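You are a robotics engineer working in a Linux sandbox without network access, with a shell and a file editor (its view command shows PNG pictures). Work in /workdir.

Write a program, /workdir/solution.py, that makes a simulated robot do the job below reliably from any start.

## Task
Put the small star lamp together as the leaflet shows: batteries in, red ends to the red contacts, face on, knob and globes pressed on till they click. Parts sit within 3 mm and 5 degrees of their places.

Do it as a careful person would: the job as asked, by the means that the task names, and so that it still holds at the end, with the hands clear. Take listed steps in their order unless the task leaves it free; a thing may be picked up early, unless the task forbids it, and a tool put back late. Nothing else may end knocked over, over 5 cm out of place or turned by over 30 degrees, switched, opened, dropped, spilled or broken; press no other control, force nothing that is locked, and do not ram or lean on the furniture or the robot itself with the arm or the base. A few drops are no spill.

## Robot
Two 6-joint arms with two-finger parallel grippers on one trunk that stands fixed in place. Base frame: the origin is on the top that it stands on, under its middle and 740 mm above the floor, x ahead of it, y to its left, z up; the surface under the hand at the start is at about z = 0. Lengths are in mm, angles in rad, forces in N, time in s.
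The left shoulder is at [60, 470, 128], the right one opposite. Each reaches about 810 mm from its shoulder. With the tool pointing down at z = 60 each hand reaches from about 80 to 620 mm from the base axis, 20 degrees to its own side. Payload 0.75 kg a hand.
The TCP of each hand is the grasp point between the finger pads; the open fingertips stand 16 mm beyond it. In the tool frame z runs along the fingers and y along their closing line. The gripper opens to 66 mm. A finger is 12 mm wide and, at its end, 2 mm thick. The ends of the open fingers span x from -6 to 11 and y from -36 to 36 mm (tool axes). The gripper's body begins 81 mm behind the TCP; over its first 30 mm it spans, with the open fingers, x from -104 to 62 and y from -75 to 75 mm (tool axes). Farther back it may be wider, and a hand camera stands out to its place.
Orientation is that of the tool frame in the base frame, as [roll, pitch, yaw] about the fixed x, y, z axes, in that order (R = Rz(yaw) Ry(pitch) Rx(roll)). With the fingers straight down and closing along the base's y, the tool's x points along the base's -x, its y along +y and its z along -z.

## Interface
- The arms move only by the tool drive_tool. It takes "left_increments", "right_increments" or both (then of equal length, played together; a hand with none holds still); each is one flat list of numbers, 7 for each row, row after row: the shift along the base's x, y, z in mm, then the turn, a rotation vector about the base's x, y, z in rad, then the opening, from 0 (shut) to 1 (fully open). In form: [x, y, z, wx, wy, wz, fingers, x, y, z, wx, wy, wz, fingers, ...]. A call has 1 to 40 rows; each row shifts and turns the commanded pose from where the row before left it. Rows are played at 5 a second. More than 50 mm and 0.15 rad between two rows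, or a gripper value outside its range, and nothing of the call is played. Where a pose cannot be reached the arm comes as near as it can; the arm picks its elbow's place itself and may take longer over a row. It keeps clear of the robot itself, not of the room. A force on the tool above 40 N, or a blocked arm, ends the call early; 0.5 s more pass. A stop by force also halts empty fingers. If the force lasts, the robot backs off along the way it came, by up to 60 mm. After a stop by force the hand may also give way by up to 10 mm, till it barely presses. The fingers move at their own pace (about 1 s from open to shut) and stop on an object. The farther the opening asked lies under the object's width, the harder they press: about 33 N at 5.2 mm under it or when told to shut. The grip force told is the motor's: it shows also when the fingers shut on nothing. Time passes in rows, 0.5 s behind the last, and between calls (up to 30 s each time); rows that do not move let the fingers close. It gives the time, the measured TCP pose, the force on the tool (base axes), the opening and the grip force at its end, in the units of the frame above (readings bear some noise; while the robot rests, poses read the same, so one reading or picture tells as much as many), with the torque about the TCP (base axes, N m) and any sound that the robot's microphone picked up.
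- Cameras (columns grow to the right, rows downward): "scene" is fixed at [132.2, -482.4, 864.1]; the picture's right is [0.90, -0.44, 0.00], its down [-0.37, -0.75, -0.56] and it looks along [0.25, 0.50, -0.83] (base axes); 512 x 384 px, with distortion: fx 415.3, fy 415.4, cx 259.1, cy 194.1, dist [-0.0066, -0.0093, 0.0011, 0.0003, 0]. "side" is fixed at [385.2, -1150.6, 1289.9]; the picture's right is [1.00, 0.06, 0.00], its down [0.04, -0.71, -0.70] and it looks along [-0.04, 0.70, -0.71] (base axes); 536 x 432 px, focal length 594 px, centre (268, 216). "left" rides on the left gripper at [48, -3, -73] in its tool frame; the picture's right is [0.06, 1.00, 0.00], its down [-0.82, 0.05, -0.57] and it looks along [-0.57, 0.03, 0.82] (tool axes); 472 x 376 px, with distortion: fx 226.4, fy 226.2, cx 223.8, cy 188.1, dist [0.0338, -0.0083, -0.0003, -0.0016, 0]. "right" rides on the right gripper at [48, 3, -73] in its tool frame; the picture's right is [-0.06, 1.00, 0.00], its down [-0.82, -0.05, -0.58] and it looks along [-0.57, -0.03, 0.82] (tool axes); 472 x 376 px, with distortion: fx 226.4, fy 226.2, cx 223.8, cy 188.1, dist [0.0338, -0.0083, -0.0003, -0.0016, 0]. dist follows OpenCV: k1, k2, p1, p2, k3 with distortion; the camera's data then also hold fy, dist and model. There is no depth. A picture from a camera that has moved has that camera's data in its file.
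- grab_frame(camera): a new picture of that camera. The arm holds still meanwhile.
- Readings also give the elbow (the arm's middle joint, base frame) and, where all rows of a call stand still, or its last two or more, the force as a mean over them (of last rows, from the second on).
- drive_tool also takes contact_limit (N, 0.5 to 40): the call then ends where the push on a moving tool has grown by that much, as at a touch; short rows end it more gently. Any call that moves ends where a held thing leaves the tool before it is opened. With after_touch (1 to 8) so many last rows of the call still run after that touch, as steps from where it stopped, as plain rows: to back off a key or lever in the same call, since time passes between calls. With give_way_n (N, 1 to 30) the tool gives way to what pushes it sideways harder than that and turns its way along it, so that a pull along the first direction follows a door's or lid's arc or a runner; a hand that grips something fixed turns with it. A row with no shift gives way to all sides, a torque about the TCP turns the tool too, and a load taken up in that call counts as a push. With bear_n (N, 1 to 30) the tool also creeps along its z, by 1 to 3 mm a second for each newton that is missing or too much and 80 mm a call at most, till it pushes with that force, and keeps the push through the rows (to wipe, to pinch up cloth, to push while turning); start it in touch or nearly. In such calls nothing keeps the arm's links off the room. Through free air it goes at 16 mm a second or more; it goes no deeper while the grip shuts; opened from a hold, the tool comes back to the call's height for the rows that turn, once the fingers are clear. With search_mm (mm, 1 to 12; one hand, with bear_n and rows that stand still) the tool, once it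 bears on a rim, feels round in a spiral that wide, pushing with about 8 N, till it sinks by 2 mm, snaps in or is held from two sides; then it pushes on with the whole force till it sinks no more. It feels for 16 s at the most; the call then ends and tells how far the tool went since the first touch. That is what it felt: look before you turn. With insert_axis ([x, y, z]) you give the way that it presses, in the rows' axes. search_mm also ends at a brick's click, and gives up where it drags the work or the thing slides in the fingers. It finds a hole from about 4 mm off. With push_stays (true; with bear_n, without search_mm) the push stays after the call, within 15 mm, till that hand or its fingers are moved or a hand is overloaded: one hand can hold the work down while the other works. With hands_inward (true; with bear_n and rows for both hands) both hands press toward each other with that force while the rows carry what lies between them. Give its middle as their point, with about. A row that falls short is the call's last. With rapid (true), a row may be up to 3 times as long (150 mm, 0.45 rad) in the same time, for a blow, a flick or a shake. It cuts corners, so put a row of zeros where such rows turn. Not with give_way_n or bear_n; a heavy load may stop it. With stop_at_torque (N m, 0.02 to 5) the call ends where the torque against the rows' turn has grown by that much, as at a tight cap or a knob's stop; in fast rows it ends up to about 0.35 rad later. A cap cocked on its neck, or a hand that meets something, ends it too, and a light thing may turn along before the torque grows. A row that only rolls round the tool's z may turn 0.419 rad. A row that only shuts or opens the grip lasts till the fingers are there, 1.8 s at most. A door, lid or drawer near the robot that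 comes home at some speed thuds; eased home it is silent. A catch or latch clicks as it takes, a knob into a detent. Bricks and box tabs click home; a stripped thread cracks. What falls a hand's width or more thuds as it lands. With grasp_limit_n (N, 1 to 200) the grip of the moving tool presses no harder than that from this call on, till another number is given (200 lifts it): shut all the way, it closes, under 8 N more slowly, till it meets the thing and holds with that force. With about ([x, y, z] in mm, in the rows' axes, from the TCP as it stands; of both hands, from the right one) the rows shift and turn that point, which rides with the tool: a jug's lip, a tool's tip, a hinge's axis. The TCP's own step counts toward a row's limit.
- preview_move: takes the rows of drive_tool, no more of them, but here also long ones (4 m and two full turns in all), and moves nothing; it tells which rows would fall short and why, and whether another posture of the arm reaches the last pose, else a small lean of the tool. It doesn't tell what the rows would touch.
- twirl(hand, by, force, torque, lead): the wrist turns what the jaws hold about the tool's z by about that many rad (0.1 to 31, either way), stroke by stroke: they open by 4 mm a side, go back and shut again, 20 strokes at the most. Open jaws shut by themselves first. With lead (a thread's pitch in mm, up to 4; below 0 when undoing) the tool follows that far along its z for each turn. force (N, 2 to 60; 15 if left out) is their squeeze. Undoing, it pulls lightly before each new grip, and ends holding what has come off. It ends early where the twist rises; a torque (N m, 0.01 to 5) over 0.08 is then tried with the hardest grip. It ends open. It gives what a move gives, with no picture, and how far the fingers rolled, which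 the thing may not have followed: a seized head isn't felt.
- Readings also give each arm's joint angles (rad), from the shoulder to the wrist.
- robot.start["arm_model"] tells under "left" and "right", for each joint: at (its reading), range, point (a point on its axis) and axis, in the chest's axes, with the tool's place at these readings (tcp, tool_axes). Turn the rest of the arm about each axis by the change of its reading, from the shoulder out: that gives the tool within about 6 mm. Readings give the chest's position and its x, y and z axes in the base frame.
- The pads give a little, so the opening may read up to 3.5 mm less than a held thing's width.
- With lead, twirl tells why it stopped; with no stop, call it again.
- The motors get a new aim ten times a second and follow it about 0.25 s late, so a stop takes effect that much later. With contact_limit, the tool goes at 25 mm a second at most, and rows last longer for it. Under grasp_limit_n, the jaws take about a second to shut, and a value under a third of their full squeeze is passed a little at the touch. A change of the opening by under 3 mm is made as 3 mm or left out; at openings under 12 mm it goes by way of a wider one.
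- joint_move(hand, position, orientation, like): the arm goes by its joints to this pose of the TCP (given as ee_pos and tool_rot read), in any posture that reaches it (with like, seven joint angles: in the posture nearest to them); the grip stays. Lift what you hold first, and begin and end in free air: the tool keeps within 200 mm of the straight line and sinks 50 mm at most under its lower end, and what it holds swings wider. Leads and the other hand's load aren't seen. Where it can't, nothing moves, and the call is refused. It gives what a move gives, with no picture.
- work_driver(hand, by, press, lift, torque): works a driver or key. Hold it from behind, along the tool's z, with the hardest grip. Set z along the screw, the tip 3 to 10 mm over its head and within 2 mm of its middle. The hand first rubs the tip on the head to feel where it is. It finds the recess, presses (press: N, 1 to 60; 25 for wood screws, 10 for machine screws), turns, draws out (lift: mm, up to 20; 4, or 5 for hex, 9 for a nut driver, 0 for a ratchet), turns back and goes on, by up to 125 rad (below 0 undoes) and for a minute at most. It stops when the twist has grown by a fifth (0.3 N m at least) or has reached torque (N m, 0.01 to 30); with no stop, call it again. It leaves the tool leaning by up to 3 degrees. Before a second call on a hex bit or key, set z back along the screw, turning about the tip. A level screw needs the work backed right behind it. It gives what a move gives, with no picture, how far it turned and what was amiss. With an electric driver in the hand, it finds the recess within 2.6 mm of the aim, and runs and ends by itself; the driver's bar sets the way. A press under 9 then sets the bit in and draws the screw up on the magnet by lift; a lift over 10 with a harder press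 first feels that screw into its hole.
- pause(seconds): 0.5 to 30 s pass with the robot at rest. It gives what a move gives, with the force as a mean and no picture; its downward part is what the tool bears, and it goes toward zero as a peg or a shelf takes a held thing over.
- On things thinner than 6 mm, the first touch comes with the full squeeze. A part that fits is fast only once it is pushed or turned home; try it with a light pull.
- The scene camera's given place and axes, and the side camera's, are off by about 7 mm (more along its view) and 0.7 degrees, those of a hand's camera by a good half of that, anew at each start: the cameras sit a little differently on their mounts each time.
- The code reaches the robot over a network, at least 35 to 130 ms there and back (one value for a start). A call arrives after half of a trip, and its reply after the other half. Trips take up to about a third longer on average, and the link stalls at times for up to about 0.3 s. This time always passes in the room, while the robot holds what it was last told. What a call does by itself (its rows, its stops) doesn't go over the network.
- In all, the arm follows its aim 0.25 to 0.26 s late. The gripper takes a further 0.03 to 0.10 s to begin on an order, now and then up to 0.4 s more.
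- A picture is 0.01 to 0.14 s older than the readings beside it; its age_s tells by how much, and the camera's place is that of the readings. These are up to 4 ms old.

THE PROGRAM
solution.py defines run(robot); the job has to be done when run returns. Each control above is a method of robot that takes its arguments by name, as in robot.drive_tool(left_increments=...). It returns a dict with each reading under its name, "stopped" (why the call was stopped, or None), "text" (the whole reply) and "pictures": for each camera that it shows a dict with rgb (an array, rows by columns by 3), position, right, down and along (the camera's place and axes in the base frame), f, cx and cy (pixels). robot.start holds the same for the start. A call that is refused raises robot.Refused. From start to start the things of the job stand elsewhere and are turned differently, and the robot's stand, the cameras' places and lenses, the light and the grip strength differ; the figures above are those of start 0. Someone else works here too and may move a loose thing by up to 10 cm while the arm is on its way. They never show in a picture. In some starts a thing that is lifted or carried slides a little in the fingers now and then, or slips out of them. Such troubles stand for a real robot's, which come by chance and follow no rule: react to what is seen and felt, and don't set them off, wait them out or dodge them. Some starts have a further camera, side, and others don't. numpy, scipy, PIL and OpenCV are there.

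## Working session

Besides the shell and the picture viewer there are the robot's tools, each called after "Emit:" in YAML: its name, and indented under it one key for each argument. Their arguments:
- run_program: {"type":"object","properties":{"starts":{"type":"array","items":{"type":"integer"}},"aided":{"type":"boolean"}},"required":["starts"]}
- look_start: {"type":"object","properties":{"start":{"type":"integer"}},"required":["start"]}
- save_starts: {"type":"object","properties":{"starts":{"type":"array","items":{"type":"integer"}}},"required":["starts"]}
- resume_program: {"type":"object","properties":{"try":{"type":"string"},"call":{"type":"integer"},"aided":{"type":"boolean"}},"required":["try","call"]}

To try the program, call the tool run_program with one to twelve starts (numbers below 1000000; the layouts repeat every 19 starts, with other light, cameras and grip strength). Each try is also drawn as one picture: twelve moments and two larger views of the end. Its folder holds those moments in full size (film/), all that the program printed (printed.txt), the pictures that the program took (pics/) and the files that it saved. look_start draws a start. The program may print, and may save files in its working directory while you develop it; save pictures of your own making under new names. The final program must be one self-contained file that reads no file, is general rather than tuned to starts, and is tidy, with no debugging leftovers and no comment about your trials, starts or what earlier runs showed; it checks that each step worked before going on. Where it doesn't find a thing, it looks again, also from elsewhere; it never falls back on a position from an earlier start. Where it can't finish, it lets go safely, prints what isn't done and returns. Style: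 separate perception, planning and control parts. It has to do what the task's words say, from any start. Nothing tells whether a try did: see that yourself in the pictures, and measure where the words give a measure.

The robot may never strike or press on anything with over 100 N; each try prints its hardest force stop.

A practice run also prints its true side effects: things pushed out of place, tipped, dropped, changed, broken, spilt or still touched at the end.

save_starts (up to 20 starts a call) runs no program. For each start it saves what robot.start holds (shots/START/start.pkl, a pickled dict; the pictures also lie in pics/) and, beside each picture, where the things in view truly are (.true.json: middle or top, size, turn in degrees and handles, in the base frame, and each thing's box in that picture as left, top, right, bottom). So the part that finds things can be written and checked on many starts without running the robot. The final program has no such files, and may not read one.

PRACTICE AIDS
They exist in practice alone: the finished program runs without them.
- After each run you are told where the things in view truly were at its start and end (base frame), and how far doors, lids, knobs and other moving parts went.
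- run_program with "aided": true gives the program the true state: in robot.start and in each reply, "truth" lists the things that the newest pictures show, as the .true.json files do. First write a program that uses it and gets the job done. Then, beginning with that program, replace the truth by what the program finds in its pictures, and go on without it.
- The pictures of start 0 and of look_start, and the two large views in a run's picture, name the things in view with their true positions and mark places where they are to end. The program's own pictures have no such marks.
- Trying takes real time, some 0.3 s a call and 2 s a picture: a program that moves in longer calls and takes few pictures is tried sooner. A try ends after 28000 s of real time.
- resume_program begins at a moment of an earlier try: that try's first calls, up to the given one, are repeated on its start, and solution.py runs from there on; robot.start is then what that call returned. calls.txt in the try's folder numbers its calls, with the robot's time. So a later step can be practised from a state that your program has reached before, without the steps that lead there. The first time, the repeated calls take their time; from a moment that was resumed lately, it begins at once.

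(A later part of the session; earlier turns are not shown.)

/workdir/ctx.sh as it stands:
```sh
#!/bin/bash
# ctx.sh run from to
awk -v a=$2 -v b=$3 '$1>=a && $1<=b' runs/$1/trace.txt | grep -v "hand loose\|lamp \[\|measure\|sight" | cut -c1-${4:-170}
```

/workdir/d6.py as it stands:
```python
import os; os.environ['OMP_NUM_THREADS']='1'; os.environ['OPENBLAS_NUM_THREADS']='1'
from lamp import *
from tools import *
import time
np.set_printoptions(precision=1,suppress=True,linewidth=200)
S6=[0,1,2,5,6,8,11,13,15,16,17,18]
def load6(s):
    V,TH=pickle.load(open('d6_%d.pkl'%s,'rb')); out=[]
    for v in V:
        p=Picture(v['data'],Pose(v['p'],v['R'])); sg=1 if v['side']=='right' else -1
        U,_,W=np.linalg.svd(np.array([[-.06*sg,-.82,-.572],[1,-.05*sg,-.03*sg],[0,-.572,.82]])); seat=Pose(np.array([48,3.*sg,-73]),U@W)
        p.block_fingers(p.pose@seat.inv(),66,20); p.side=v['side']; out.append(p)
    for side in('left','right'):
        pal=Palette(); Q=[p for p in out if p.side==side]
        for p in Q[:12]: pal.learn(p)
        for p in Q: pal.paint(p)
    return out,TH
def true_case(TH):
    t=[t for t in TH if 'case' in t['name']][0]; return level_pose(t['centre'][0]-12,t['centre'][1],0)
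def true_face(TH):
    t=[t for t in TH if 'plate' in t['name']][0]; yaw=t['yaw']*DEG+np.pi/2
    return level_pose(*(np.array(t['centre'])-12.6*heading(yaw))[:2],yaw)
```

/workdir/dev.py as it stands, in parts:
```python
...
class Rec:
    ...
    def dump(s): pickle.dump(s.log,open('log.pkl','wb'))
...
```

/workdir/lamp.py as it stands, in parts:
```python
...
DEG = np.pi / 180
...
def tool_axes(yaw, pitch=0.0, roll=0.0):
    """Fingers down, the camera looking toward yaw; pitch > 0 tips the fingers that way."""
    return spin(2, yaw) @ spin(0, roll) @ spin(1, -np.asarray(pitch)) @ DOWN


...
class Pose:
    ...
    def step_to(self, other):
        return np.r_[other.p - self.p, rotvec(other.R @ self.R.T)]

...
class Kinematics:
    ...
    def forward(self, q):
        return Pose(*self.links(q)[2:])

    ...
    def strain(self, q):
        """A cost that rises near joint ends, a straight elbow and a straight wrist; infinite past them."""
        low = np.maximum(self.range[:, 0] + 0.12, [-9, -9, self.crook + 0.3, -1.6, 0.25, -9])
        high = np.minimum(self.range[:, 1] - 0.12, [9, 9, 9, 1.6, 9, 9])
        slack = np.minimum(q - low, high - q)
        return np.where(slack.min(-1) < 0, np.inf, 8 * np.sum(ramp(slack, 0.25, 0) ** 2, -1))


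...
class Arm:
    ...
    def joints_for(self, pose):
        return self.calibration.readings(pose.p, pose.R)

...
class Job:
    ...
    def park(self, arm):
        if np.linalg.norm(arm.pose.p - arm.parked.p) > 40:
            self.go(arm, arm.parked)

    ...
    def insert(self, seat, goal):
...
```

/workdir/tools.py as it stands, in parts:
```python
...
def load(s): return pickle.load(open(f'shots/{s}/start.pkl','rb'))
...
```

Emit:
run_program:
  starts: [110,111]

```text
start 110: the program ran to its end; ended at 979 s after 654 calls; force stops 0; side effects: none; picture: runs/029_start110/film.png
truly, at the start (base frame, mm): star face plate middle [268.0, 314.0, 10.0], turned 0.0 degrees; battery middle [212.0, -148.0, 7.0], turned -177.0 degrees; battery middle [564.0, -258.0, 7.0], turned 170.0 degrees; lamp globe middle [309.0, -239.0, 13.0], turned -23.0 degrees; lamp globe middle [104.0, -204.0, 13.0], turned -17.0 degrees; lamp globe middle [293.0, -169.0, 17.0], turned 111.0 degrees; lamp globe middle [249.0, -245.0, 13.0], turned 15.0 degrees; lamp globe middle [517.0, -171.0, 13.0], turned 87.0 degrees; lamp globe middle [31.0, -207.0, 13.0], turned -14.0 degrees; dimmer knob middle [138.0, -131.0, 7.0], turned 155.0 degrees; cinnamon tin middle [308.0, -335.0, 43.0], turned -124.0 degrees; cloves tin middle [228.0, -335.0, 43.0], turned -56.0 degrees; poppy seeds tin middle [388.0, -335.0, 43.0], turned -107.0 degrees; pepper mill barrel middle [358.0, 590.0, 46.0], turned 90.0 degrees; salt mill head middle [323.0, 505.0, 20.0], turned 90.0 degrees; mace tin middle [308.0, -415.0, 43.0], turned -90.0 degrees
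truly, at the end (base frame, mm): star face plate middle [314.0, 15.0, 40.0], turned -88.0 degrees; battery middle [280.0, 14.0, 17.0], turned -88.0 degrees; battery middle [322.0, 15.0, 18.0], turned -90.0 degrees; lamp globe middle [322.0, 87.0, 68.0], turned 104.0 degrees; lamp globe middle [301.0, 14.0, 68.0], turned -106.0 degrees; lamp globe middle [327.0, -57.0, 68.0], turned 113.0 degrees; lamp globe middle [377.0, 17.0, 68.0], turned 19.0 degrees; lamp globe middle [238.0, 57.0, 68.0], turned -162.0 degrees; lamp globe middle [241.0, -32.0, 68.0], turned -44.0 degrees; dimmer knob middle [258.0, 13.0, 45.0], turned 153.0 degrees; mace tin middle [308.0, -415.0, 43.0], turned -90.0 degrees; thyme tin middle [388.0, -415.0, 43.0], turned -73.0 degrees; cinnamon tin middle [308.0, -335.0, 43.0], turned -124.0 degrees; paprika tin middle [228.0, -415.0, 43.0], turned -107.0 degrees; poppy seeds tin middle [388.0, -335.0, 43.0], turned -107.0 degrees; salt mill head middle [323.0, 505.0, 20.0], turned 90.0 degrees
654 the lamp is together
calls 654 pics 152 cpu 102 real 610 MB 415

start 111: the program ran to its end; ended at 1322 s after 806 calls; force stops 0; side effects: none; picture: runs/029_start111/film.png
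truly, at the start (base frame, mm): star face plate middle [348.0, 403.0, 10.0], turned -54.0 degrees; battery middle [130.0, -62.0, 7.0], turned -110.0 degrees; battery middle [281.0, -153.0, 7.0], turned -63.0 degrees; lamp globe middle [333.0, -128.0, 13.0], turned 37.0 degrees; lamp globe middle [41.0, -149.0, 13.0], turned 79.0 degrees; lamp globe middle [549.0, -100.0, 13.0], turned 55.0 degrees; lamp globe middle [253.0, -68.0, 13.0], turned 138.0 degrees; lamp globe middle [126.0, -126.0, 13.0], turned 120.0 degrees; lamp globe middle [336.0, -48.0, 13.0], turned -38.0 degrees; dimmer knob middle [404.0, -34.0, 7.0], turned -146.0 degrees; cinnamon tin middle [308.0, -235.0, 43.0], turned -124.0 degrees; cloves tin middle [228.0, -235.0, 43.0], turned -56.0 degrees; star lamp case middle [315.0, 120.0, 29.0], turned -90.0 degrees; poppy seeds tin middle [388.0, -235.0, 43.0], turned -107.0 degrees; battery card middle [426.0, -105.0, 6.0], turned -90.0 degrees; mace tin middle [308.0, -315.0, 43.0], turned -90.0 degrees
truly, at the end (base frame, mm): star face plate middle [315.0, 121.0, 40.0], turned -90.0 degrees; battery middle [323.0, 121.0, 17.0], turned -91.0 degrees; battery middle [281.0, 121.0, 17.0], turned -90.0 degrees; lamp globe middle [325.0, 48.0, 68.0], turned 179.0 degrees; lamp globe middle [378.0, 120.0, 68.0], turned 2.0 degrees; lamp globe middle [326.0, 193.0, 68.0], turned 88.0 degrees; lamp globe middle [241.0, 166.0, 68.0], turned 121.0 degrees; lamp globe middle [241.0, 76.0, 68.0], turned 74.0 degrees; lamp globe middle [302.0, 121.0, 68.0], turned 135.0 degrees; dimmer knob middle [259.0, 121.0, 45.0], turned 64.0 degrees; short divider middle [395.0, -464.0, 27.0], turned -90.0 degrees; mace tin middle [308.0, -315.0, 43.0], turned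 -90.0 degrees; short divider middle [433.0, -464.0, 27.0], turned -90.0 degrees; thyme tin middle [388.0, -315.0, 43.0], turned -73.0 degrees; paprika tin middle [228.0, -315.0, 43.0], turned -107.0 degrees; spice drawer box middle [268.0, -563.0, 29.0], turned -90.0 degrees
275 the left arm was stopped: out of reach
540 a globe doesn't lie as it did
619 a globe doesn't lie as it did
806 the lamp is together
calls 806 pics 196 cpu 158 real 804 MB 417
```

```bash
cd /workdir && cat rv.py; ls runs/028_start110/pics | wc -l; ls runs/028_start110/pics | tail -4; python3 - <<'E'
import json,glob,numpy as np
np.set_printoptions(precision=0,suppress=True)
fs=sorted(glob.glob('runs/028_start110/pics/*.json'))
print(json.load(open(fs[5])).keys())
for f in fs[60:]:
    d=json.load(open(f)); 
    if 'position' in d: print(f.split('/')[-1][:-5],np.array(d['position']),end=' | ')
E
```

```text
"""look at a run"""
from d6 import *
import gzip,re
def folder(run): return sorted(glob.glob('/workdir/runs/%s*'%run))[0] if not run.startswith('/') else run
def rlog(run): return pickle.load(open(folder(run)+'/log.pkl','rb'))
def looks(run):
    L=rlog(run)['looks']; fs=sorted([f for f in glob.glob(folder(run)+'/pics/*.png') if not os.path.basename(f).startswith('000')],key=lambda f:int(os.path.basename(f).split('_')[0]))
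    fs=fs[len(fs)-len(L):]
    for l,f in zip(L,fs): l['file']=f
    return {l['n']:l for l in L}
def job_of(run,name='end'): return pickle.load(gzip.open(folder(run)+'/%s.pkl.gz'%name))
def pic(l,job=None):
    p=Picture(dict(l['data'],rgb=im(l['file'])),Pose(l['p'],l['R']),l['q']); p.tool=Pose(*l['tool']); p.n=l['n']; p.side=l['side']
    if job:
        a=[a for a in job.arms if a.side==l['side']][0]; p=a.placed(p); p.tool=a.calibration.tool(l['q'])
        p.block_fingers(p.tool,l['width'],4); a.palette.paint(p)
    return p
def show(run,ns,cols=3,scale=1,crop=None,out='v/a.png'):
    L=looks(run); ims=[]
    for n in ns:
        n=min(L,key=lambda k:abs(k-n)); a=im(L[n]['file'])
        if crop: a=a[crop[1]:crop[3],crop[0]:crop[2]]
        a=cv2.resize(np.ascontiguousarray(a),None,fx=scale,fy=scale,interpolation=cv2.INTER_CUBIC); cv2.putText(a,str(n),(3,14),0,0.5,(0,255,0),1); ims.append(a)
    save(out,grid(ims,cols))
if __name__=='__main__':
    import sys; show(sys.argv[1],[int(x) for x in sys.argv[2:]])
def survey_pics(run,name='survey1'):
    job=job_of(run,name); L=looks(run); n=[int(l.split()[0]) for l in open(folder(run)+'/trace.txt') if ' survey ' in l][0]
    return job,[pic(l,job) for k,l in L.items() if k<=n]
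def crops(P,c,r=30,count=4,size=200,shape=None,pose=None):
    out=[]
    for p in best_views(P,np.array(c,float),22,count):
        u=p.project(np.array(c,float)); k=r*p.focal[0]/np.linalg.norm(p.pose.p-c)*1.15; M=np.array([[size/2/k,0,size/2-u[0]*size/2/k],[0,size/2/k,size/2-u[1]*size/2/k]])
        a=cv2.warpAffine(p.rgb,M,(size,size),flags=cv2.INTER_CUBIC)
        if shape:
            for x in p.project(pose(shape(pose.inv()(p.pose.p))[0])): cv2.circle(a,tuple(np.int32(M@[*x,1])),1,(0,160,255),-1)
        out.append(a)
    return out
458
983_left.json
983_left.png
994_left.json
994_left.png
dict_keys(['position', 'right', 'down', 'along', 'f', 'cx', 'cy', 'fy', 'dist', 'model', 'age_s'])
152_right [320.  27. 159.] | 154_right [316.  28. 127.] | 164_right [320.  30. 154.] | 181_right [ 209. -184.  188.] | 183_right [ 211. -182.  135.] | 185_right [ 210. -184.  110.] | 188_right [ 208. -184.   92.] | 193_right [362.  24. 161.] | 195_right [362.  25. 129.] | 207_right [362.  25. 152.] | 230_left [277.  57. 236.] | 232_left [222. 277. 196.] | 234_left [223. 279. 144.] | 236_left [224. 280. 118.] | 241_left [225. 278. 102.] | 246_left [281.  57. 187.] | 248_left [280.  55. 175.] | 260_left [278.  59. 222.] | 266_right [ 115. -165.  182.] | 268_right [ 117. -163.  135.] | 270_right [ 117. -167.  107.] | 279_right [ 116. -165.   90.] | 283_right [241. -14. 183.] | 285_right [241. -17. 150.] | 299_right [241. -15. 144.] | 311_right [ 118. -164.  134.] | 320_right [ 110. -177.  300.] | 322_right [ 110. -177.  454.] | 324_right [ 150. -154.  298.] | 329_right [  84. -169.  177.] | 331_right [  86. -163.  125.] | 334_right [  96. -134.  298.] | 336_right [ 202. -100.  298.] | 338_right [ 201. -147.  301.] | 343_left [ 103. -126.  304.] | 348_right [ 62. -68. 192.] | 350_right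 [ 56. -64. 144.] | 352_right [ 55. -60. 116.] | 356_right [ 54. -57.  99.] | 361_right [266.   1. 193.] | 363_right [266.  -2. 153.] | 379_right [ 262. -198.  195.] | 381_right [ 264. -202.  144.] | 383_right [ 265. -199.  115.] | 388_right [ 264. -201.  100.] | 392_right [296. -83. 206.] | 394_right [295. -82. 175.] | 412_right [  -8. -240.  191.] | 414_right [   6. -221.  151.] | 416_right [  12. -213.  122.] | 421_right [  14. -206.  109.] | 425_right [ 254. -175.   80.] | 435_right [ 173. -215.  196.] | 437_right [ 171. -218.  144.] | 439_right [ 172. -219.  118.] | 446_right [ 173. -218.  102.] | 451_right [221. -58. 207.] | 453_right [221. -60. 175.] | 472_right [  94. -284.  176.] | 474_right [  92. -271.  120.] | 476_right [  93. -267.   98.] | 485_right [  91. -262.   82.] | 488_right [  53. -245.  127.] | 498_right [ -39. -276.  116.] | 500_right [ -11. -260.   78.] | 502_right [   6. -251.   58.] | 507_right [  16. -248.   44.] | 511_right [  88. -199.  156.] | 529_right [ 242. -238.  196.] | 531_right [ 242. -255.  142.] | 533_right [ 243. -260.  118.] | 541_right [ 243. -266.  101.] | 545_right [  16. -261.  146.] | 555_right [  78. -241.  194.] | 557_right [  78. -241.  142.] | 559_right [  79. -243.  116.] | 562_right [  79. -244.  100.] | 568_right [305. -17. 206.] | 570_right [306. -20. 177.] | 589_right [  82. -267.  194.] | 591_right [  85. -263.  138.] | 593_right [  84. -267.  114.] | 596_right [  84. -267.   98.] | 602_right [  85. -265.  142.] | 609_right [ 109. -289.  292.] | 611_right [ 112. -361.  295.] | 613_right [ 121. -252.  451.] | 618_right [ -36. -277.  180.] | 620_right [ -11. -267.  140.] | 622_right [   4. -266.  118.] | 631_right [  12. -262.  105.] | 635_right [  15. -260.  148.] | 645_right [  87. -296.  300.] | 647_right [  88. -295.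  452.] | 649_right [  59. -251.  292.] | 653_right [ 300. -233.  191.] | 656_right [ 298. -245.  144.] | 658_right [ 292. -252.  116.] | 663_right [ 290. -255.  101.] | 667_right [ 91. 178. 147.] | 678_left [-18. 255. 112.] | 680_left [  4. 229.  75.] | 682_left [ 18. 215.  55.] | 685_left [ 27. 207.  43.] | 689_left [ 92. 161. 148.] | 699_left [ 92. 188. 196.] | 701_left [ 96. 188. 144.] | 703_left [ 93. 189. 114.] | 707_left [ 93. 190. 100.] | 711_left [289. 124. 207.] | 713_left [291. 123. 177.] | 731_right [ 366. -189.  114.] | 733_right [ 394. -181.   78.] | 736_right [ 412. -178.   58.] | 745_right [ 423. -176.   46.] | 750_right [119. 107.  88.] | 760_left [-75. 256. 110.] | 762_left [-54. 228.  75.] | 764_left [-40. 216.  54.] | 770_left [-32. 209.  42.] | 775_left [ 27. 156. 149.] | 815_left [ -3. 158. 200.] | 817_left [ -2. 158. 146.] | 819_left [ -2. 161. 122.] | 826_left [ -2. 159. 105.] | 832_left [278.  55. 208.] | 834_left [276.  53. 176.] | 851_left [486. 195. 296.] | 854_left [376. 416. 288.] | 856_left [397. 489. 292.] | 858_left [557. 480. 299.] | 860_left [223. 469. 292.] | 862_left [173. 293. 304.] | 864_left [ 88. 343. 293.] | 866_left [ 90. 205. 295.] | 868_left [ 83.  95. 301.] | 870_left [242.  85. 303.] | 872_left [406. 158. 304.] | 874_left [402.  17. 303.] | 877_left [561. 393. 304.] | 882_left [346. -36. 297.] | 886_right [ 221. -378.  293.] | 888_right [ 397. -469.  298.] | 890_right [ 551. -388.  298.] | 892_right [ 551. -153.  299.] | 894_right [ 624. -318.  298.] | 896_right [ 374. -254.  294.] | 898_right [  87. -144.  294.] | 900_right [  88. -216.  294.] | 902_right [ 455. -136.  293.] | 904_right [ 263. -425.  294.] | 909_right [  -3. -269.  191.] | 911_right [  -6. -270.  138.] | 913_right [  -7. -271.  111.] | 917_right [  -8. -270.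   94.] | 922_right [121. 112. 142.] | 933_left [121. 100. 189.] | 935_left [129.  79. 147.] | 937_left [134.  67. 124.] | 942_left [140.  62. 110.] | 947_left [ 37. 171.  83.] | 957_left [112. 186. 195.] | 959_left [110. 186. 144.] | 961_left [110. 184. 118.] | 967_left [111. 186. 102.] | 972_left [419.  12. 210.] | 974_left [420.  10. 181.] | 983_left [419.  14. 170.] | 994_left [114. 187. 148.] | 
```

```bash
cd /workdir && ./ctx.sh 029_start111 235 310; echo ...; ./ctx.sh 029_start111 500 680 | grep -v "settle\|fingers 0\|hand tight"
```

```text
236   track k(397,-32,7.0 0.30) [-0.  -0.8  0. ]
242   settle [ 0.1 -0.5 -0.2] [ 0.1 -0.  -0.3]
243   fingers 0 16.8
244   hand tight [ 3.1 -0.7 14.1] [-0.  -0.7  0. ] [ 0. -0.  0.] 0.40
251   SLID [-0.2  0.4 -0.3] [ 0. -0.  0.]
253   settle [ 0.7 -0.3 -0.2] [ 0.  -0.1  0. ]
257   ! drive_tool None snap 
259   press above -0.6 True
263 MOVE g(122,-123,13.9 L 0.63) left -150/42 o42 c2.6 -> put [100.  120.   20.2] 153/35 c12.1
265   track g(121,-122,13.9 L 0.42) [-0.6  0.2  0. ]
270   settle [ 0. -0.  0.] [-0.  -0.   0.4]
271   fingers 0 26.4
272   hand tight [ 2.9 -0.  10.3] [-0.6 -0.   0.6] [ 0. -0.  0.] 0.94
273   route left 3
275 >> the left arm was stopped: out of reach
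280   settle [ 1.2 -0.2  0.4] [-0.1  0.1 -0.1]
291 survey [ 122.6 -122.5   13.9] 60 g(328,-129,13.9 L 0.59) g(37,-148,13.9 L 0.58) g(545,-100,13.9 L 0.57) g(248,-65,13.9 L 0.43) g(327,-49,13.9 L 0.19) g(124,-122,13.9 
293 MOVE g(37,-148,13.9 L 0.58) right 155/42 o42 c4.4 -> put [190.  -30.   20.2] 93/37 c20.6
295   track g(37,-149,13.9 L 0.49) [ 0.2 -0.2  0. ]
300   settle [ 0.2  0.7 -0.5] [ 0.1  0.1 -0.2]
301   fingers 0 26.2
302   hand tight [3.2 0.  9.7] [-0.3  0.   0. ] [ 0. -0. -0.] 0.88
306   SLID [ 0.3 -0.1  0.4] [ 0.  0. -0.]
308   settle [-0.3 -0.7  0.6] [ 0.1 -0.1  0. ]
...
509   ! drive_tool None snap 
511   press above -2.9 True
516 MOVE g(124,-122,13.9 L 0.65) right 29/14 o42 c0.4 -> put [130.   90.   13.9] 134/14 c24.3
519   track g(123,-122,13.9 L 0.47) [-0.5  0.1  0. ]
527   route right 3
538 MOVE g(128,88,13.9 L 1.00) left -45/42 o42 c2.4 -> put [100.  180.   20.2] -165/35 c11.3
540   track g(143,75,13.9 L 0.17) [ 14.2 -13.1   0. ]
540 >> a globe doesn't lie as it did
549 survey [143.2  75.7  13.9] 60 g(328,-129,13.9 L 0.59) g(327,-49,13.9 L 0.19) g(128,87,13.9 L 0.51)
552 MOVE g(128,87,13.9 L 0.51) left 134/27 o42 c1.3 -> put [100.  120.   20.2] -30/49 c11.5
555   track g(128,87,13.9 L 0.48) [-0.1 -0.1  0. ]
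568   route left 3
578 MOVE g(100,119,20.2 1.00) left -75/0 o44 c0.0 -> SEAT [234.8  75.3  71.2] -59/0 c0.0
581   track g(100,120,20.2 0.51) [0.4 0.4 0. ]
610   ! drive_tool None snap 
612   press above -1.1 True
616 MOVE g(327,-49,13.9 L 0.19) left -19/42 o42 c9.2 -> put [100.  180.   20.2] 176/37 c20.3
619   track g(327,-49,13.9 L 0.49) [-0.3  0.3  0. ]
619 >> a globe doesn't lie as it did
626 survey [327.3 -49.4  13.9] 60 g(328,-129,13.9 L 0.59) g(327,-49,13.9 L 0.28)
628 MOVE g(328,-129,13.9 L 0.59) right 112/10 o42 c0.3 -> put [220.  -60.   13.9] 136/8 c22.3
630   track g(328,-129,13.9 L 0.63) [0.1 0.  0. ]
650 MOVE g(221,-60,13.9 L 1.00) right -29/27 o42 c1.1 -> put [130.    0.   20.2] 135/49 c12.9
652   track g(221,-60,13.9 L 0.40) [ 0.3 -0.2  0. ]
672 MOVE g(128,0,20.2 1.00) left -14/7 o44 c0.2 -> SEAT [319.2  49.2  71.2] -59/7 c0.3
674   track g(128,0,20.2 0.45) [-0.   0.5  0. ]
```

```bash
cd /workdir && cat > pv.py <<'E'
import sys,glob,cv2,numpy as np
run=sys.argv[1]; ims=[]
for n in sys.argv[2:]:
    f=glob.glob(f'/workdir/runs/{run}/pics/{int(n):03d}_*.png')[0]; a=cv2.imread(f); cv2.putText(a,n,(3,14),0,0.5,(0,255,0),1); ims.append(a)
while len(ims)%3: ims.append(ims[0]*0)
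cv2.imwrite('/workdir/v/a.png',np.vstack([np.hstack(ims[i:i+3]) for i in range(0,len(ims),3)]))
E
python3 pv.py 028_start110 270 279 283 285 299 311 329 331 363; sed -n '270,312p' runs/028_start110/calls.txt | tr '\n' ';'
```

```text
270 474.2 s drive_tool;271 475.6 s drive_tool;272 477.8 s drive_tool;273 479.4 s drive_tool;274 479.4 s grab_frame;275 480.9 s drive_tool;276 482.5 s drive_tool;277 483.9 s drive_tool;278 485.4 s drive_tool;279 486.8 s drive_tool;280 488.5 s drive_tool;281 493.2 s drive_tool;282 493.3 s grab_frame;283 495.8 s drive_tool;284 495.8 s grab_frame;285 504.3 s drive_tool;286 504.4 s grab_frame;287 505.7 s preview_move;288 505.8 s preview_move;289 510.8 s drive_tool;290 510.8 s grab_frame;291 512.6 s drive_tool;292 512.7 s grab_frame;293 514.2 s drive_tool;294 519.2 s drive_tool;295 519.2 s grab_frame;296 527.2 s drive_tool;297 527.2 s grab_frame;298 529.9 s drive_tool;299 530.0 s grab_frame;300 538.7 s drive_tool;301 541.1 s drive_tool;302 546.7 s drive_tool;303 546.8 s grab_frame;304 556.8 s drive_tool;305 556.9 s preview_move;306 556.9 s preview_move;307 562.8 s drive_tool;308 562.8 s grab_frame;309 564.6 s drive_tool;310 564.6 s grab_frame;311 566.1 s drive_tool;312 566.2 s grab_frame;
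```

View /workdir/v/a.png

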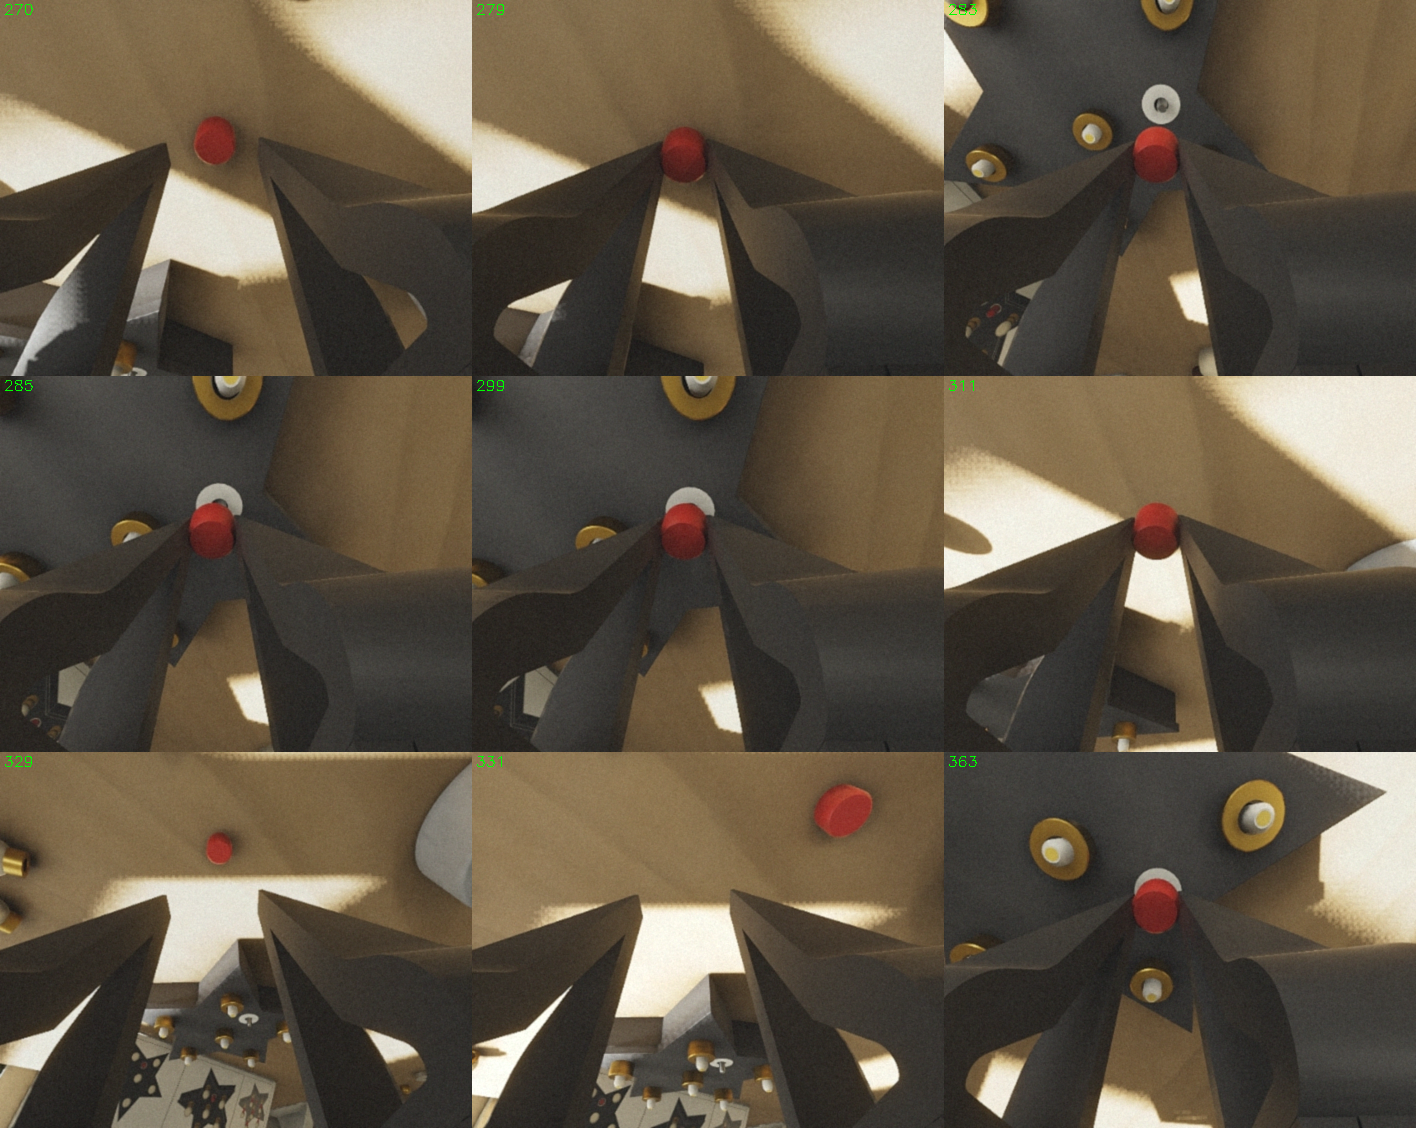

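```bash
cd /workdir && python3 pv.py 028_start110 589 596 602 609 618 631 635 645 900 909 917 922
```

```text
(no output)
```

View /workdir/v/a.png

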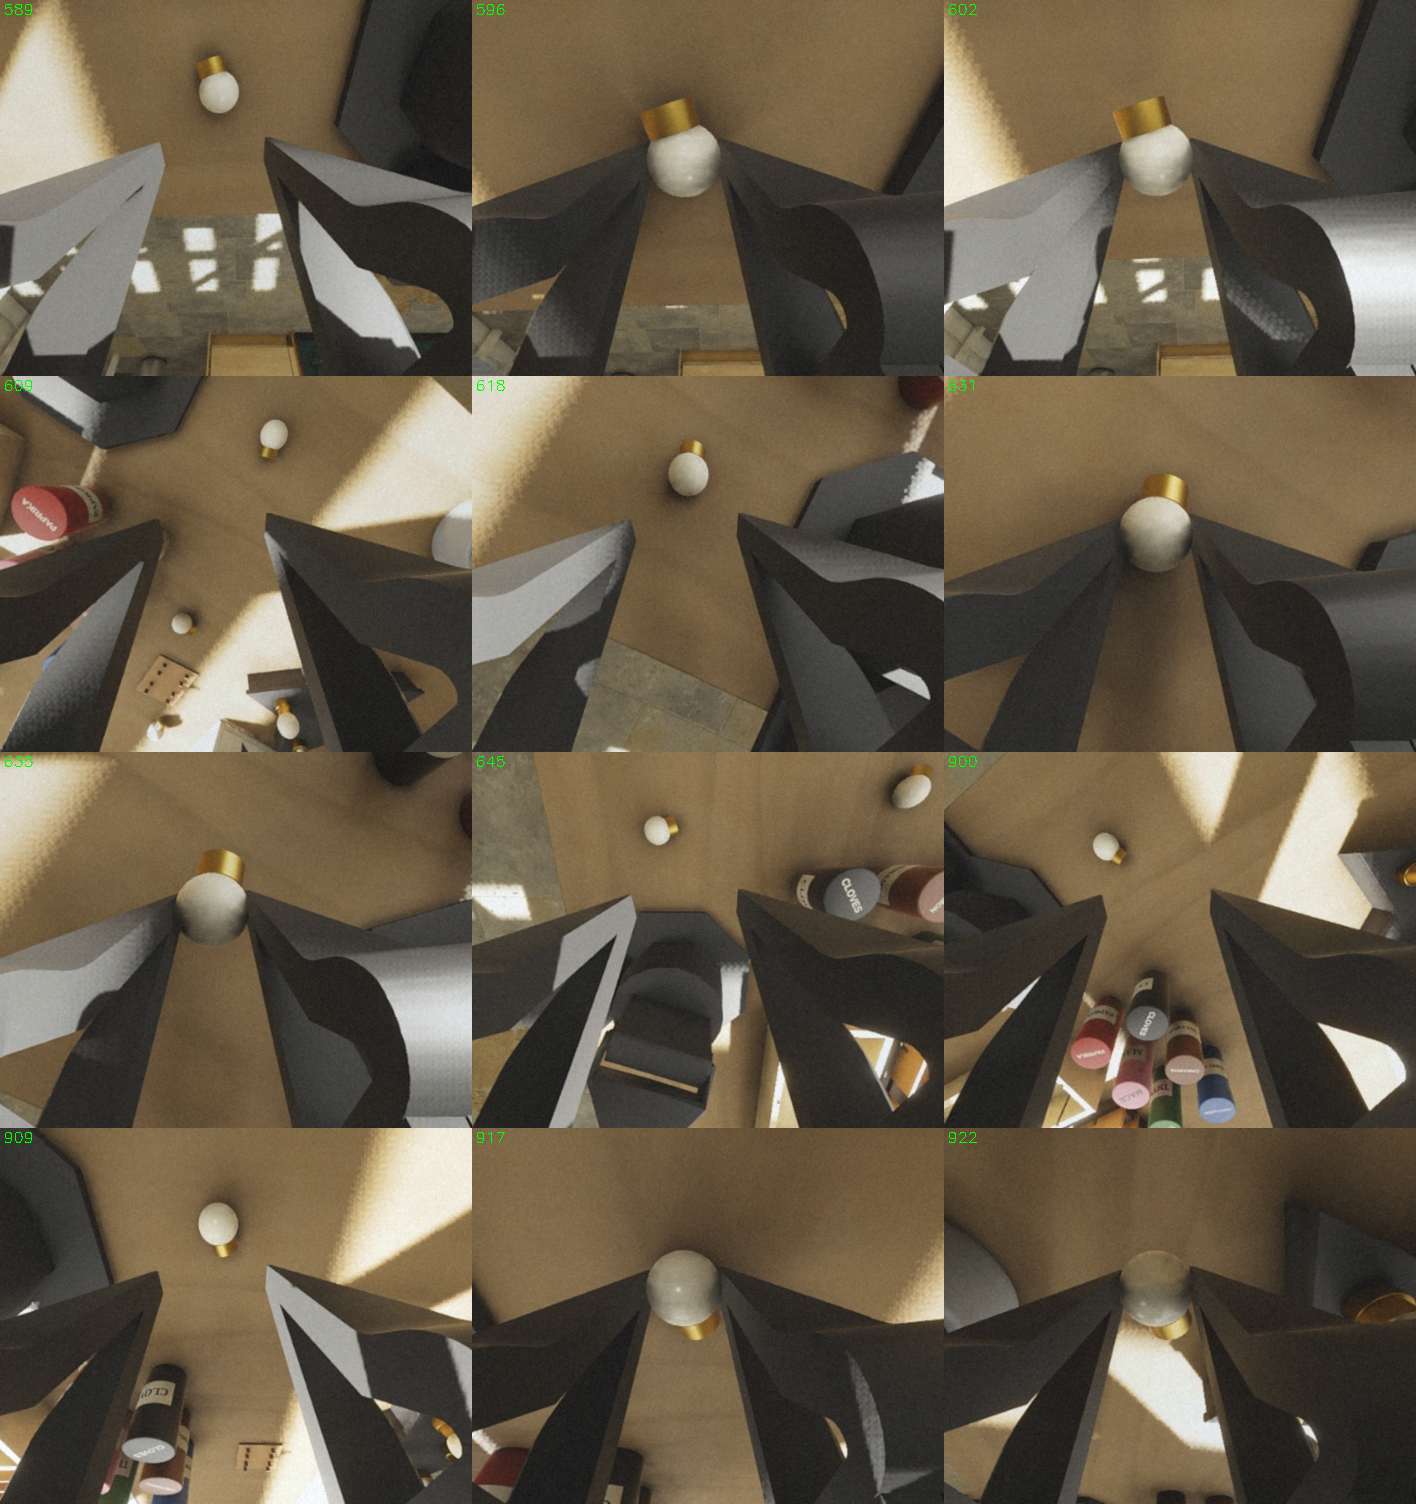

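```bash
cd /workdir && awk '{print $1":"substr($4,1,1)}' runs/028_start110/calls.txt | sed -n '590,660p;760,860p' | tr '\n' ' '; echo; grep -h "preview_move\|out of reach\|no clear way\|can be taken" runs/02[4579]_*/trace.txt runs/01[89]_*/trace.txt | sed 's/.*fall short: //' | cut -c1-210 | head -70
```

```text
590:d 591:d 592:d 593:d 594:d 595:g 596:d 597:g 598:d 599:g 600:p 601:p 602:d 603:g 604:d 605:g 606:d 607:g 608:d 609:d 610:d 611:d 612:g 613:d 614:d 615:d 616:g 617:d 618:d 619:d 620:d 621:d 622:d 623:d 624:p 625:p 626:d 627:g 628:d 629:g 630:d 631:g 632:d 633:d 634:g 635:d 636:d 637:d 638:g 639:d 640:d 641:d 642:d 643:p 644:p 645:d 646:d 647:g 648:d 649:g 650:d 651:g 652:d 653:d 654:d 655:g 656:d 657:d 658:d 659:g 660:d 760:d 761:g 762:d 763:g 764:d 765:g 766:d 767:d 768:d 769:d 770:d 771:d 772:g 773:d 774:d 775:d 776:d 777:d 778:g 779:d 780:g 781:d 782:d 783:d 784:d 785:d 786:d 787:d 788:d 789:d 790:d 791:d 792:d 793:d 794:d 795:d 796:g 797:d 798:d 799:g 800:d 801:g 802:d 803:g 804:d 805:g 806:d 807:g 808:d 809:g 810:d 811:g 812:d 813:g 814:d 815:g 816:d 817:g 818:d 819:g 820:d 821:d 822:g 823:d 824:d 825:d 826:g 827:d 828:d 829:d 830:g 831:d 832:g 833:d 834:g 835:d 836:g 837:d 838:g 839:d 840:g 841:d 842:g 843:d 844:g 845:d 846:g 847:d 848:g 849:p 850:p 851:d 852:g 853:d 854:g 855:d 856:g 857:d 858:d 859:d 860:g 
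row 2, 3, 4, 5, 6, 7, 8 (row 2: the arm would meet the robot's body; short by 66.0 mm and 0.192 rad; another posture of the arm reaches the last pose)
row 2, 3, 4, 5, 6, 7, 8 (row 2: the arm would meet the robot's body; short by 36.0 mm and 0.14 rad; another posture of the arm reaches the last pose)
row 2, 3, 4, 5, 6, 7, 8 (row 2: the arm would meet the robot's body; short by 18.0 mm and 0.052 rad; another posture of the arm reaches the last pose)
row 3, 4, 5, 6, 7, 8 (row 3: the arm would meet the robot's body; short by 86.0 mm and 0.646 rad; another posture of the arm reaches the last pose)
row 3, 4, 5, 6, 7, 8 (row 3: the arm would meet the robot's body; short by 78.0 mm and 0.506 rad; another posture of the arm reaches the last pose)
row 2, 3, 4, 5, 6, 7, 8 (row 2: the arm would meet the robot's body; short by 5.0 mm and 0.035 rad; another posture of the arm reaches the last pose)
row 3, 4, 5, 6, 7, 8 (row 3: the arm would meet the robot's body; short by 42.0 mm and 0.122 rad; another posture of the arm reaches the last pose)
row 2, 3 (row 2: the arm would meet the robot's body; short by 61.0 mm and 0.401 rad; another posture of the arm reaches the last pose)
row 2, 3, 4, 5, 6, 7, 8 (row 2: the arm would meet the robot's body; short by 71.0 mm and 0.349 rad; no clear posture reaches the last pose from here; it does with the tool turned by [0.122, -0.227, -0.017] rad
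row 2, 3 (row 2: the arm would meet the robot's body; short by 98.0 mm and 0.244 rad; another posture of the arm reaches the last pose)
355 >> the left hand has no clear way
row 3, 4, 5, 6, 7, 8 (row 3: the arm would meet the robot's body; short by 24.0 mm and 0.105 rad; another posture of the arm reaches the last pose)
row 3, 4, 5, 6, 7, 8 (row 3: the arm would meet the robot's body; short by 44.0 mm and 0.384 rad; another posture of the arm reaches the last pose)
row 3, 4, 5, 6, 7, 8 (row 3: the arm would meet the robot's body; short by 23.0 mm and 0.14 rad; another posture of the arm reaches the last pose)
row 2, 3, 4, 5, 6, 7, 8 (row 2: the arm would meet the robot's body; short by 70.0 mm and 0.349 rad; no clear posture reaches the last pose from here; it does with the tool turned by [-0.035, -0.227, -0.105] ra
row 2, 3, 8 (row 2: the arm would meet the robot's body; short by 93.0 mm and 0.244 rad; no clear posture reaches the last pose from here; it does with the tool turned by [-0.175, -0.087, -0.175] rad about the 
row 1, 2, 3, 4, 5, 6, 7, 8 (row 1: the arm would meet the robot's body; short by 20.0 mm and 0.14 rad; another posture of the arm reaches the last pose)
row 2, 3, 4, 5, 6, 7, 8 (row 2: the arm would meet the robot's body; short by 53.0 mm and 0.576 rad; another posture of the arm reaches the last pose)
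row 2, 3, 4, 5, 6, 7, 8 (row 2: the arm would meet the robot's body; short by 36.0 mm and 0.244 rad; another posture of the arm reaches the last pose)
row 2, 3, 4, 5, 6, 7, 8 (row 2: the arm would meet the robot's body; short by 59.0 mm and 0.75 rad; another posture of the arm reaches the last pose)
row 2, 3, 4, 5, 6, 7, 8 (row 2: the arm would meet the robot's body; short by 22.0 mm and 0.105 rad; another posture of the arm reaches the last pose)
row 3, 4, 5, 6, 7, 8 (row 3: the arm would meet the robot's body; short by 37.0 mm and 0.122 rad; another posture of the arm reaches the last pose)
row 3, 4, 5, 6, 7, 8 (row 3: the arm would meet the robot's body; short by 51.0 mm and 0.279 rad; another posture of the arm reaches the last pose)
row 3, 4, 5, 6, 7, 8 (row 3: the arm would meet the robot's body; short by 56.0 mm and 0.541 rad; another posture of the arm reaches the last pose)
row 1, 2, 3, 4, 5, 6, 7, 8 (row 1: the arm would meet the robot's body; short by 27.0 mm and 0.157 rad; another posture of the arm reaches the last pose)
row 2, 3, 4, 5, 6, 7, 8 (row 2: the arm would meet the robot's body; short by 93.0 mm and 0.681 rad; another posture of the arm reaches the last pose)
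row 1, 2, 3, 4, 5, 6, 7, 8 (row 1: the arm would meet the robot's body; short by 27.0 mm and 0.122 rad; another posture of the arm reaches the last pose)
row 1, 2, 3, 4, 5, 6, 7, 8 (row 1: the arm would meet the robot's body; short by 7.0 mm and 0.07 rad; another posture of the arm reaches the last pose)
275 >> the left arm was stopped: out of reach
row 3, 4, 5, 6, 7, 8 (row 3: the arm would meet the robot's body; short by 21.0 mm and 0.122 rad; another posture of the arm reaches the last pose)
row 2, 3, 4, 5, 6, 7, 8 (row 2: the arm would meet the robot's body; short by 47.0 mm and 0.349 rad; another posture of the arm reaches the last pose)
row 2, 3, 4, 5, 6, 7, 8 (row 2: the arm would meet the robot's body; short by 37.0 mm and 0.209 rad; another posture of the arm reaches the last pose)
row 2, 3, 4, 5, 6, 7, 8 (row 2: the arm would meet the robot's body; short by 54.0 mm and 0.506 rad; another posture of the arm reaches the last pose)
row 2, 3, 4, 5, 6, 7, 8 (row 2: the arm would meet the robot's body; short by 22.0 mm and 0.087 rad; another posture of the arm reaches the last pose)
row 3, 4, 5, 6, 7, 8 (row 3: the arm would meet the robot's body; short by 31.0 mm and 0.506 rad; another posture of the arm reaches the last pose)
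row 2 (row 2: the arm would meet the robot's body; short by 12.0 mm and 0.087 rad; another posture of the arm reaches the last pose)
row 1, 2 (row 1: the arm would meet the robot's body; short by 20.0 mm and 0.157 rad; another posture of the arm reaches the last pose)
row 1, 2 (row 1: the arm would meet the robot's body; short by 15.0 mm and 0.087 rad; another posture of the arm reaches the last pose)
row 1 (row 1: the arm would meet the robot's body; short by 4.0 mm and 0.017 rad; another posture of the arm reaches the last pose)
275 >> the left arm was stopped: out of reach
row 2, 3, 4, 5, 6, 7, 8 (row 2: the arm would meet the robot's body; short by 42.0 mm and 0.471 rad; another posture of the arm reaches the last pose)
row 2, 3, 4, 5, 6, 7, 8 (row 2: the arm would meet the robot's body; short by 32.0 mm and 0.297 rad; another posture of the arm reaches the last pose)
row 2, 3, 4, 5, 6, 7, 8 (row 2: the arm would meet the robot's body; short by 49.0 mm and 0.663 rad; another posture of the arm reaches the last pose)
row 2 (row 2: the arm would meet the robot's body; short by 16.0 mm and 0.122 rad; another posture of the arm reaches the last pose)
row 3, 4, 5, 6, 7, 8 (row 3: the arm would meet the robot's body; short by 32.0 mm and 0.175 rad; another posture of the arm reaches the last pose)
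row 3, 4, 5, 6, 7, 8 (row 3: the arm would meet the robot's body; short by 53.0 mm and 0.349 rad; another posture of the arm reaches the last pose)
```

```bash
cd /workdir && awk '{printf "%s", substr($4,1,1); if (NR%100==0) print " "NR}' runs/028_start110/calls.txt; echo; grep -n preview runs/028_start110/calls.txt | awk '{printf "%s@%s ", $1,$2}'; grep -c grab runs/028_start110/calls.txt; wc -l runs/028_start110/calls.txt
```

```text
ddgdgdgdgddgdgddgddgddgdgddddgdgdgdgdgdgddgdgdgdgdgdgdgddgdgdgdgdgdgdgddgddgdgdgdgdgdgdgddgddgdgdgdg 100
ppdgdgdgddddddddddgddddgdgdddddddddgdddddddddddppdgdgdgddgddddgdgddddddddddgdddddddddddddddddppdgdgd 200
gdgdddgddddgdgddddddddddgddppdgdgdgdddddddgdddgdgddddddddddddgdddddddddddgdddddddgdgdgppdgdgddgdgdgd 300
ddgdppdgdgdgddgddddgdgdddddddddddppdgdgdgddddgdddgdgdddddddddddppdddgdgdgddddgdddgdddddppdgdgdgddddd 400
dgddddgdgddddddddddddddppdgdgdgddddddddgddgddddppddgdgdgddddgdddgddddppppppppppddgdgdgdddddddgdddgdd 500
ddddppdgdgdgddgddddgdgddddddddddddppppddgdgdgddgddddgddddddgdgdgppddgdgdgdddddddgdddgdddddddddgdgdgp 600
pdgdgdgddddgdddgdddddddppdgdgdgddgdddgddddppddgdgdgdddgdddgdgdddddddddddddppddgdgdgddddddddgddddgddd 700
dddppdgdgdgdddddgdddgddddddppppppppdppppppppdppppppppppppdddgdgdgddddddgdddddgdgdddddddddddddddgddgd 800
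gdgdgdgdgdgdgdgdgdgddgdddgdddgdgdgdgdgdgdgdgdgdgppdgdgdgdddgddddgddddddppddgdgdgddddgddddgddddppddgd 900
gdgdddddgddddgdgddddddddgddddddddddgdddddddgddgdddgdppdgdgdgdddddgddddgdgddddddddddddddddd
101:101@256.0 102:102@256.1 148:148@315.7 149:149@315.8 194:194@377.4 195:195@377.4 228:228@422.4 229:229@422.4 287:287@505.7 288:288@505.8 305:305@556.9 306:306@556.9 334:334@598.4 335:335@598.5 364:364@634.6 365:365@634.7 388:388@667.8 389:389@667.9 424:424@713.0 425:425@713.0 448:448@743.1 449:449@743.2 470:470@771.8 471:471@771.9 472:472@772.2 473:473@772.3 474:474@772.6 475:475@772.6 476:476@772.9 477:477@772.9 478:478@773.7 479:479@773.8 505:505@807.7 506:506@807.8 535:535@844.9 536:536@846.3 537:537@847.7 538:538@847.8 565:565@889.5 566:566@889.5 600:600@953.4 601:601@953.5 624:624@989.5 625:625@989.5 643:643@1016.0 644:644@1016.1 675:675@1057.1 676:676@1057.2 704:704@1099.5 705:705@1099.6 728:728@1132.4 729:729@1132.5 730:730@1132.8 731:731@1132.8 732:732@1133.0 733:733@1133.1 734:734@1133.4 735:735@1133.4 737:737@1135.1 738:738@1135.1 739:739@1135.5 740:740@1135.5 741:741@1135.8 742:742@1135.8 743:743@1136.2 744:744@1136.2 746:746@1137.9 747:747@1138.0 748:748@1138.3 749:749@1138.3 750:750@1138.6 751:751@1138.6 752:752@1139.0 753:753@1139.0 754:754@1139.3 755:755@1139.3 756:756@1139.6 757:757@1139.7 849:849@1313.4 850:850@1313.4 872:872@1347.4 873:873@1347.4 895:895@1385.1 896:896@1385.2 953:953@1487.2 954:954@1487.2 225
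990 runs/028_start110/calls.txt
```

```bash
cd /workdir && cat > solution.py <<'E'
import sys; sys.path.insert(0,'/workdir')
import pickle,re
from lamp import *
def run(robot):
    rng=np.random.default_rng(0); out=[]
    job=Job(robot)
    for a in job.arms: job.park(a)
    for arm in job.arms:
        s=np.sign(arm.kin.shoulder[1]); n=0
        while n<350:
            p=np.array([rng.uniform(-30,200),s*rng.uniform(-150,380),rng.choice([20,40,70,120,200])])
            R=tool_axes(rng.uniform(-np.pi,np.pi),rng.uniform(-40,50)*DEG,rng.uniform(-15,15)*DEG)
            q=arm.joints_for(Pose(p,R))
            if not arm.kin.strain(q)<np.inf: continue
            n+=1
            qs=arm.q+np.linspace(0,1,41)[1:,None]**0.6*(q-arm.q)
            aims=[arm.aim]+[arm.kin.forward(x) for x in qs]; grip=float(rng.choice([0.4,1]))
            rows=[[*a.step_to(b),grip] for a,b in zip(aims,aims[1:])]
            r=robot.preview_move(**{arm.side+'_increments':np.ravel(rows).tolist()})
            out.append((arm.side,qs,grip,r['text']))
    pickle.dump((out,robot.start['arm_model'],robot.start['chest position']),open('probe.pkl','wb'))
E
```

```text
(no output)
```

Emit:
run_program:
  starts: [0]

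```text
start 0: the program ran to its end; ended at 58 s after 702 calls; force stops 0; side effects: none; picture: runs/030_start0/film.png
truly, at the start (base frame, mm): star face plate middle [348.0, 253.0, 10.0], turned -54.0 degrees; battery middle [199.0, -268.0, 7.0], turned -57.0 degrees; battery middle [467.0, -183.0, 7.0], turned -55.0 degrees; lamp globe middle [282.0, -191.0, 13.0], turned 32.0 degrees; lamp globe middle [340.0, -265.0, 13.0], turned 9.0 degrees; lamp globe middle [119.0, -220.0, 13.0], turned -68.0 degrees; lamp globe middle [566.0, -246.0, 13.0], turned 72.0 degrees; lamp globe middle [255.0, -293.0, 13.0], turned 26.0 degrees; lamp globe middle [364.0, -188.0, 13.0], turned -162.0 degrees; dimmer knob middle [515.0, -256.0, 7.0], turned -99.0 degrees; star lamp case middle [315.0, -30.0, 29.0], turned -90.0 degrees; cinnamon tin middle [308.0, -385.0, 43.0], turned -124.0 degrees; cloves tin middle [228.0, -385.0, 43.0], turned -56.0 degrees; battery card middle [426.0, -255.0, 6.0], turned -90.0 degrees; poppy seeds tin middle [388.0, -385.0, 43.0], turned -107.0 degrees; leaflet middle [631.0, 20.0, 133.0], turned -90.0 degrees
truly, at the end (base frame, mm): star face plate middle [348.0, 253.0, 10.0], turned -54.0 degrees; battery middle [199.0, -268.0, 7.0], turned -57.0 degrees; battery middle [467.0, -183.0, 7.0], turned -55.0 degrees; lamp globe middle [282.0, -191.0, 13.0], turned 32.0 degrees; lamp globe middle [340.0, -265.0, 13.0], turned 9.0 degrees; lamp globe middle [119.0, -220.0, 13.0], turned -68.0 degrees; lamp globe middle [566.0, -246.0, 13.0], turned 72.0 degrees; lamp globe middle [255.0, -293.0, 13.0], turned 26.0 degrees; lamp globe middle [364.0, -188.0, 13.0], turned -162.0 degrees; dimmer knob middle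 [515.0, -256.0, 7.0], turned -99.0 degrees; mace tin middle [308.0, -465.0, 43.0], turned -90.0 degrees; cinnamon tin middle [308.0, -385.0, 43.0], turned -124.0 degrees; thyme tin middle [388.0, -465.0, 43.0], turned -73.0 degrees; poppy seeds tin middle [388.0, -385.0, 43.0], turned -107.0 degrees; salt mill head middle [323.0, 455.0, 20.0], turned 90.0 degrees; pepper mill barrel middle [358.0, 540.0, 46.0], turned 90.0 degrees
```

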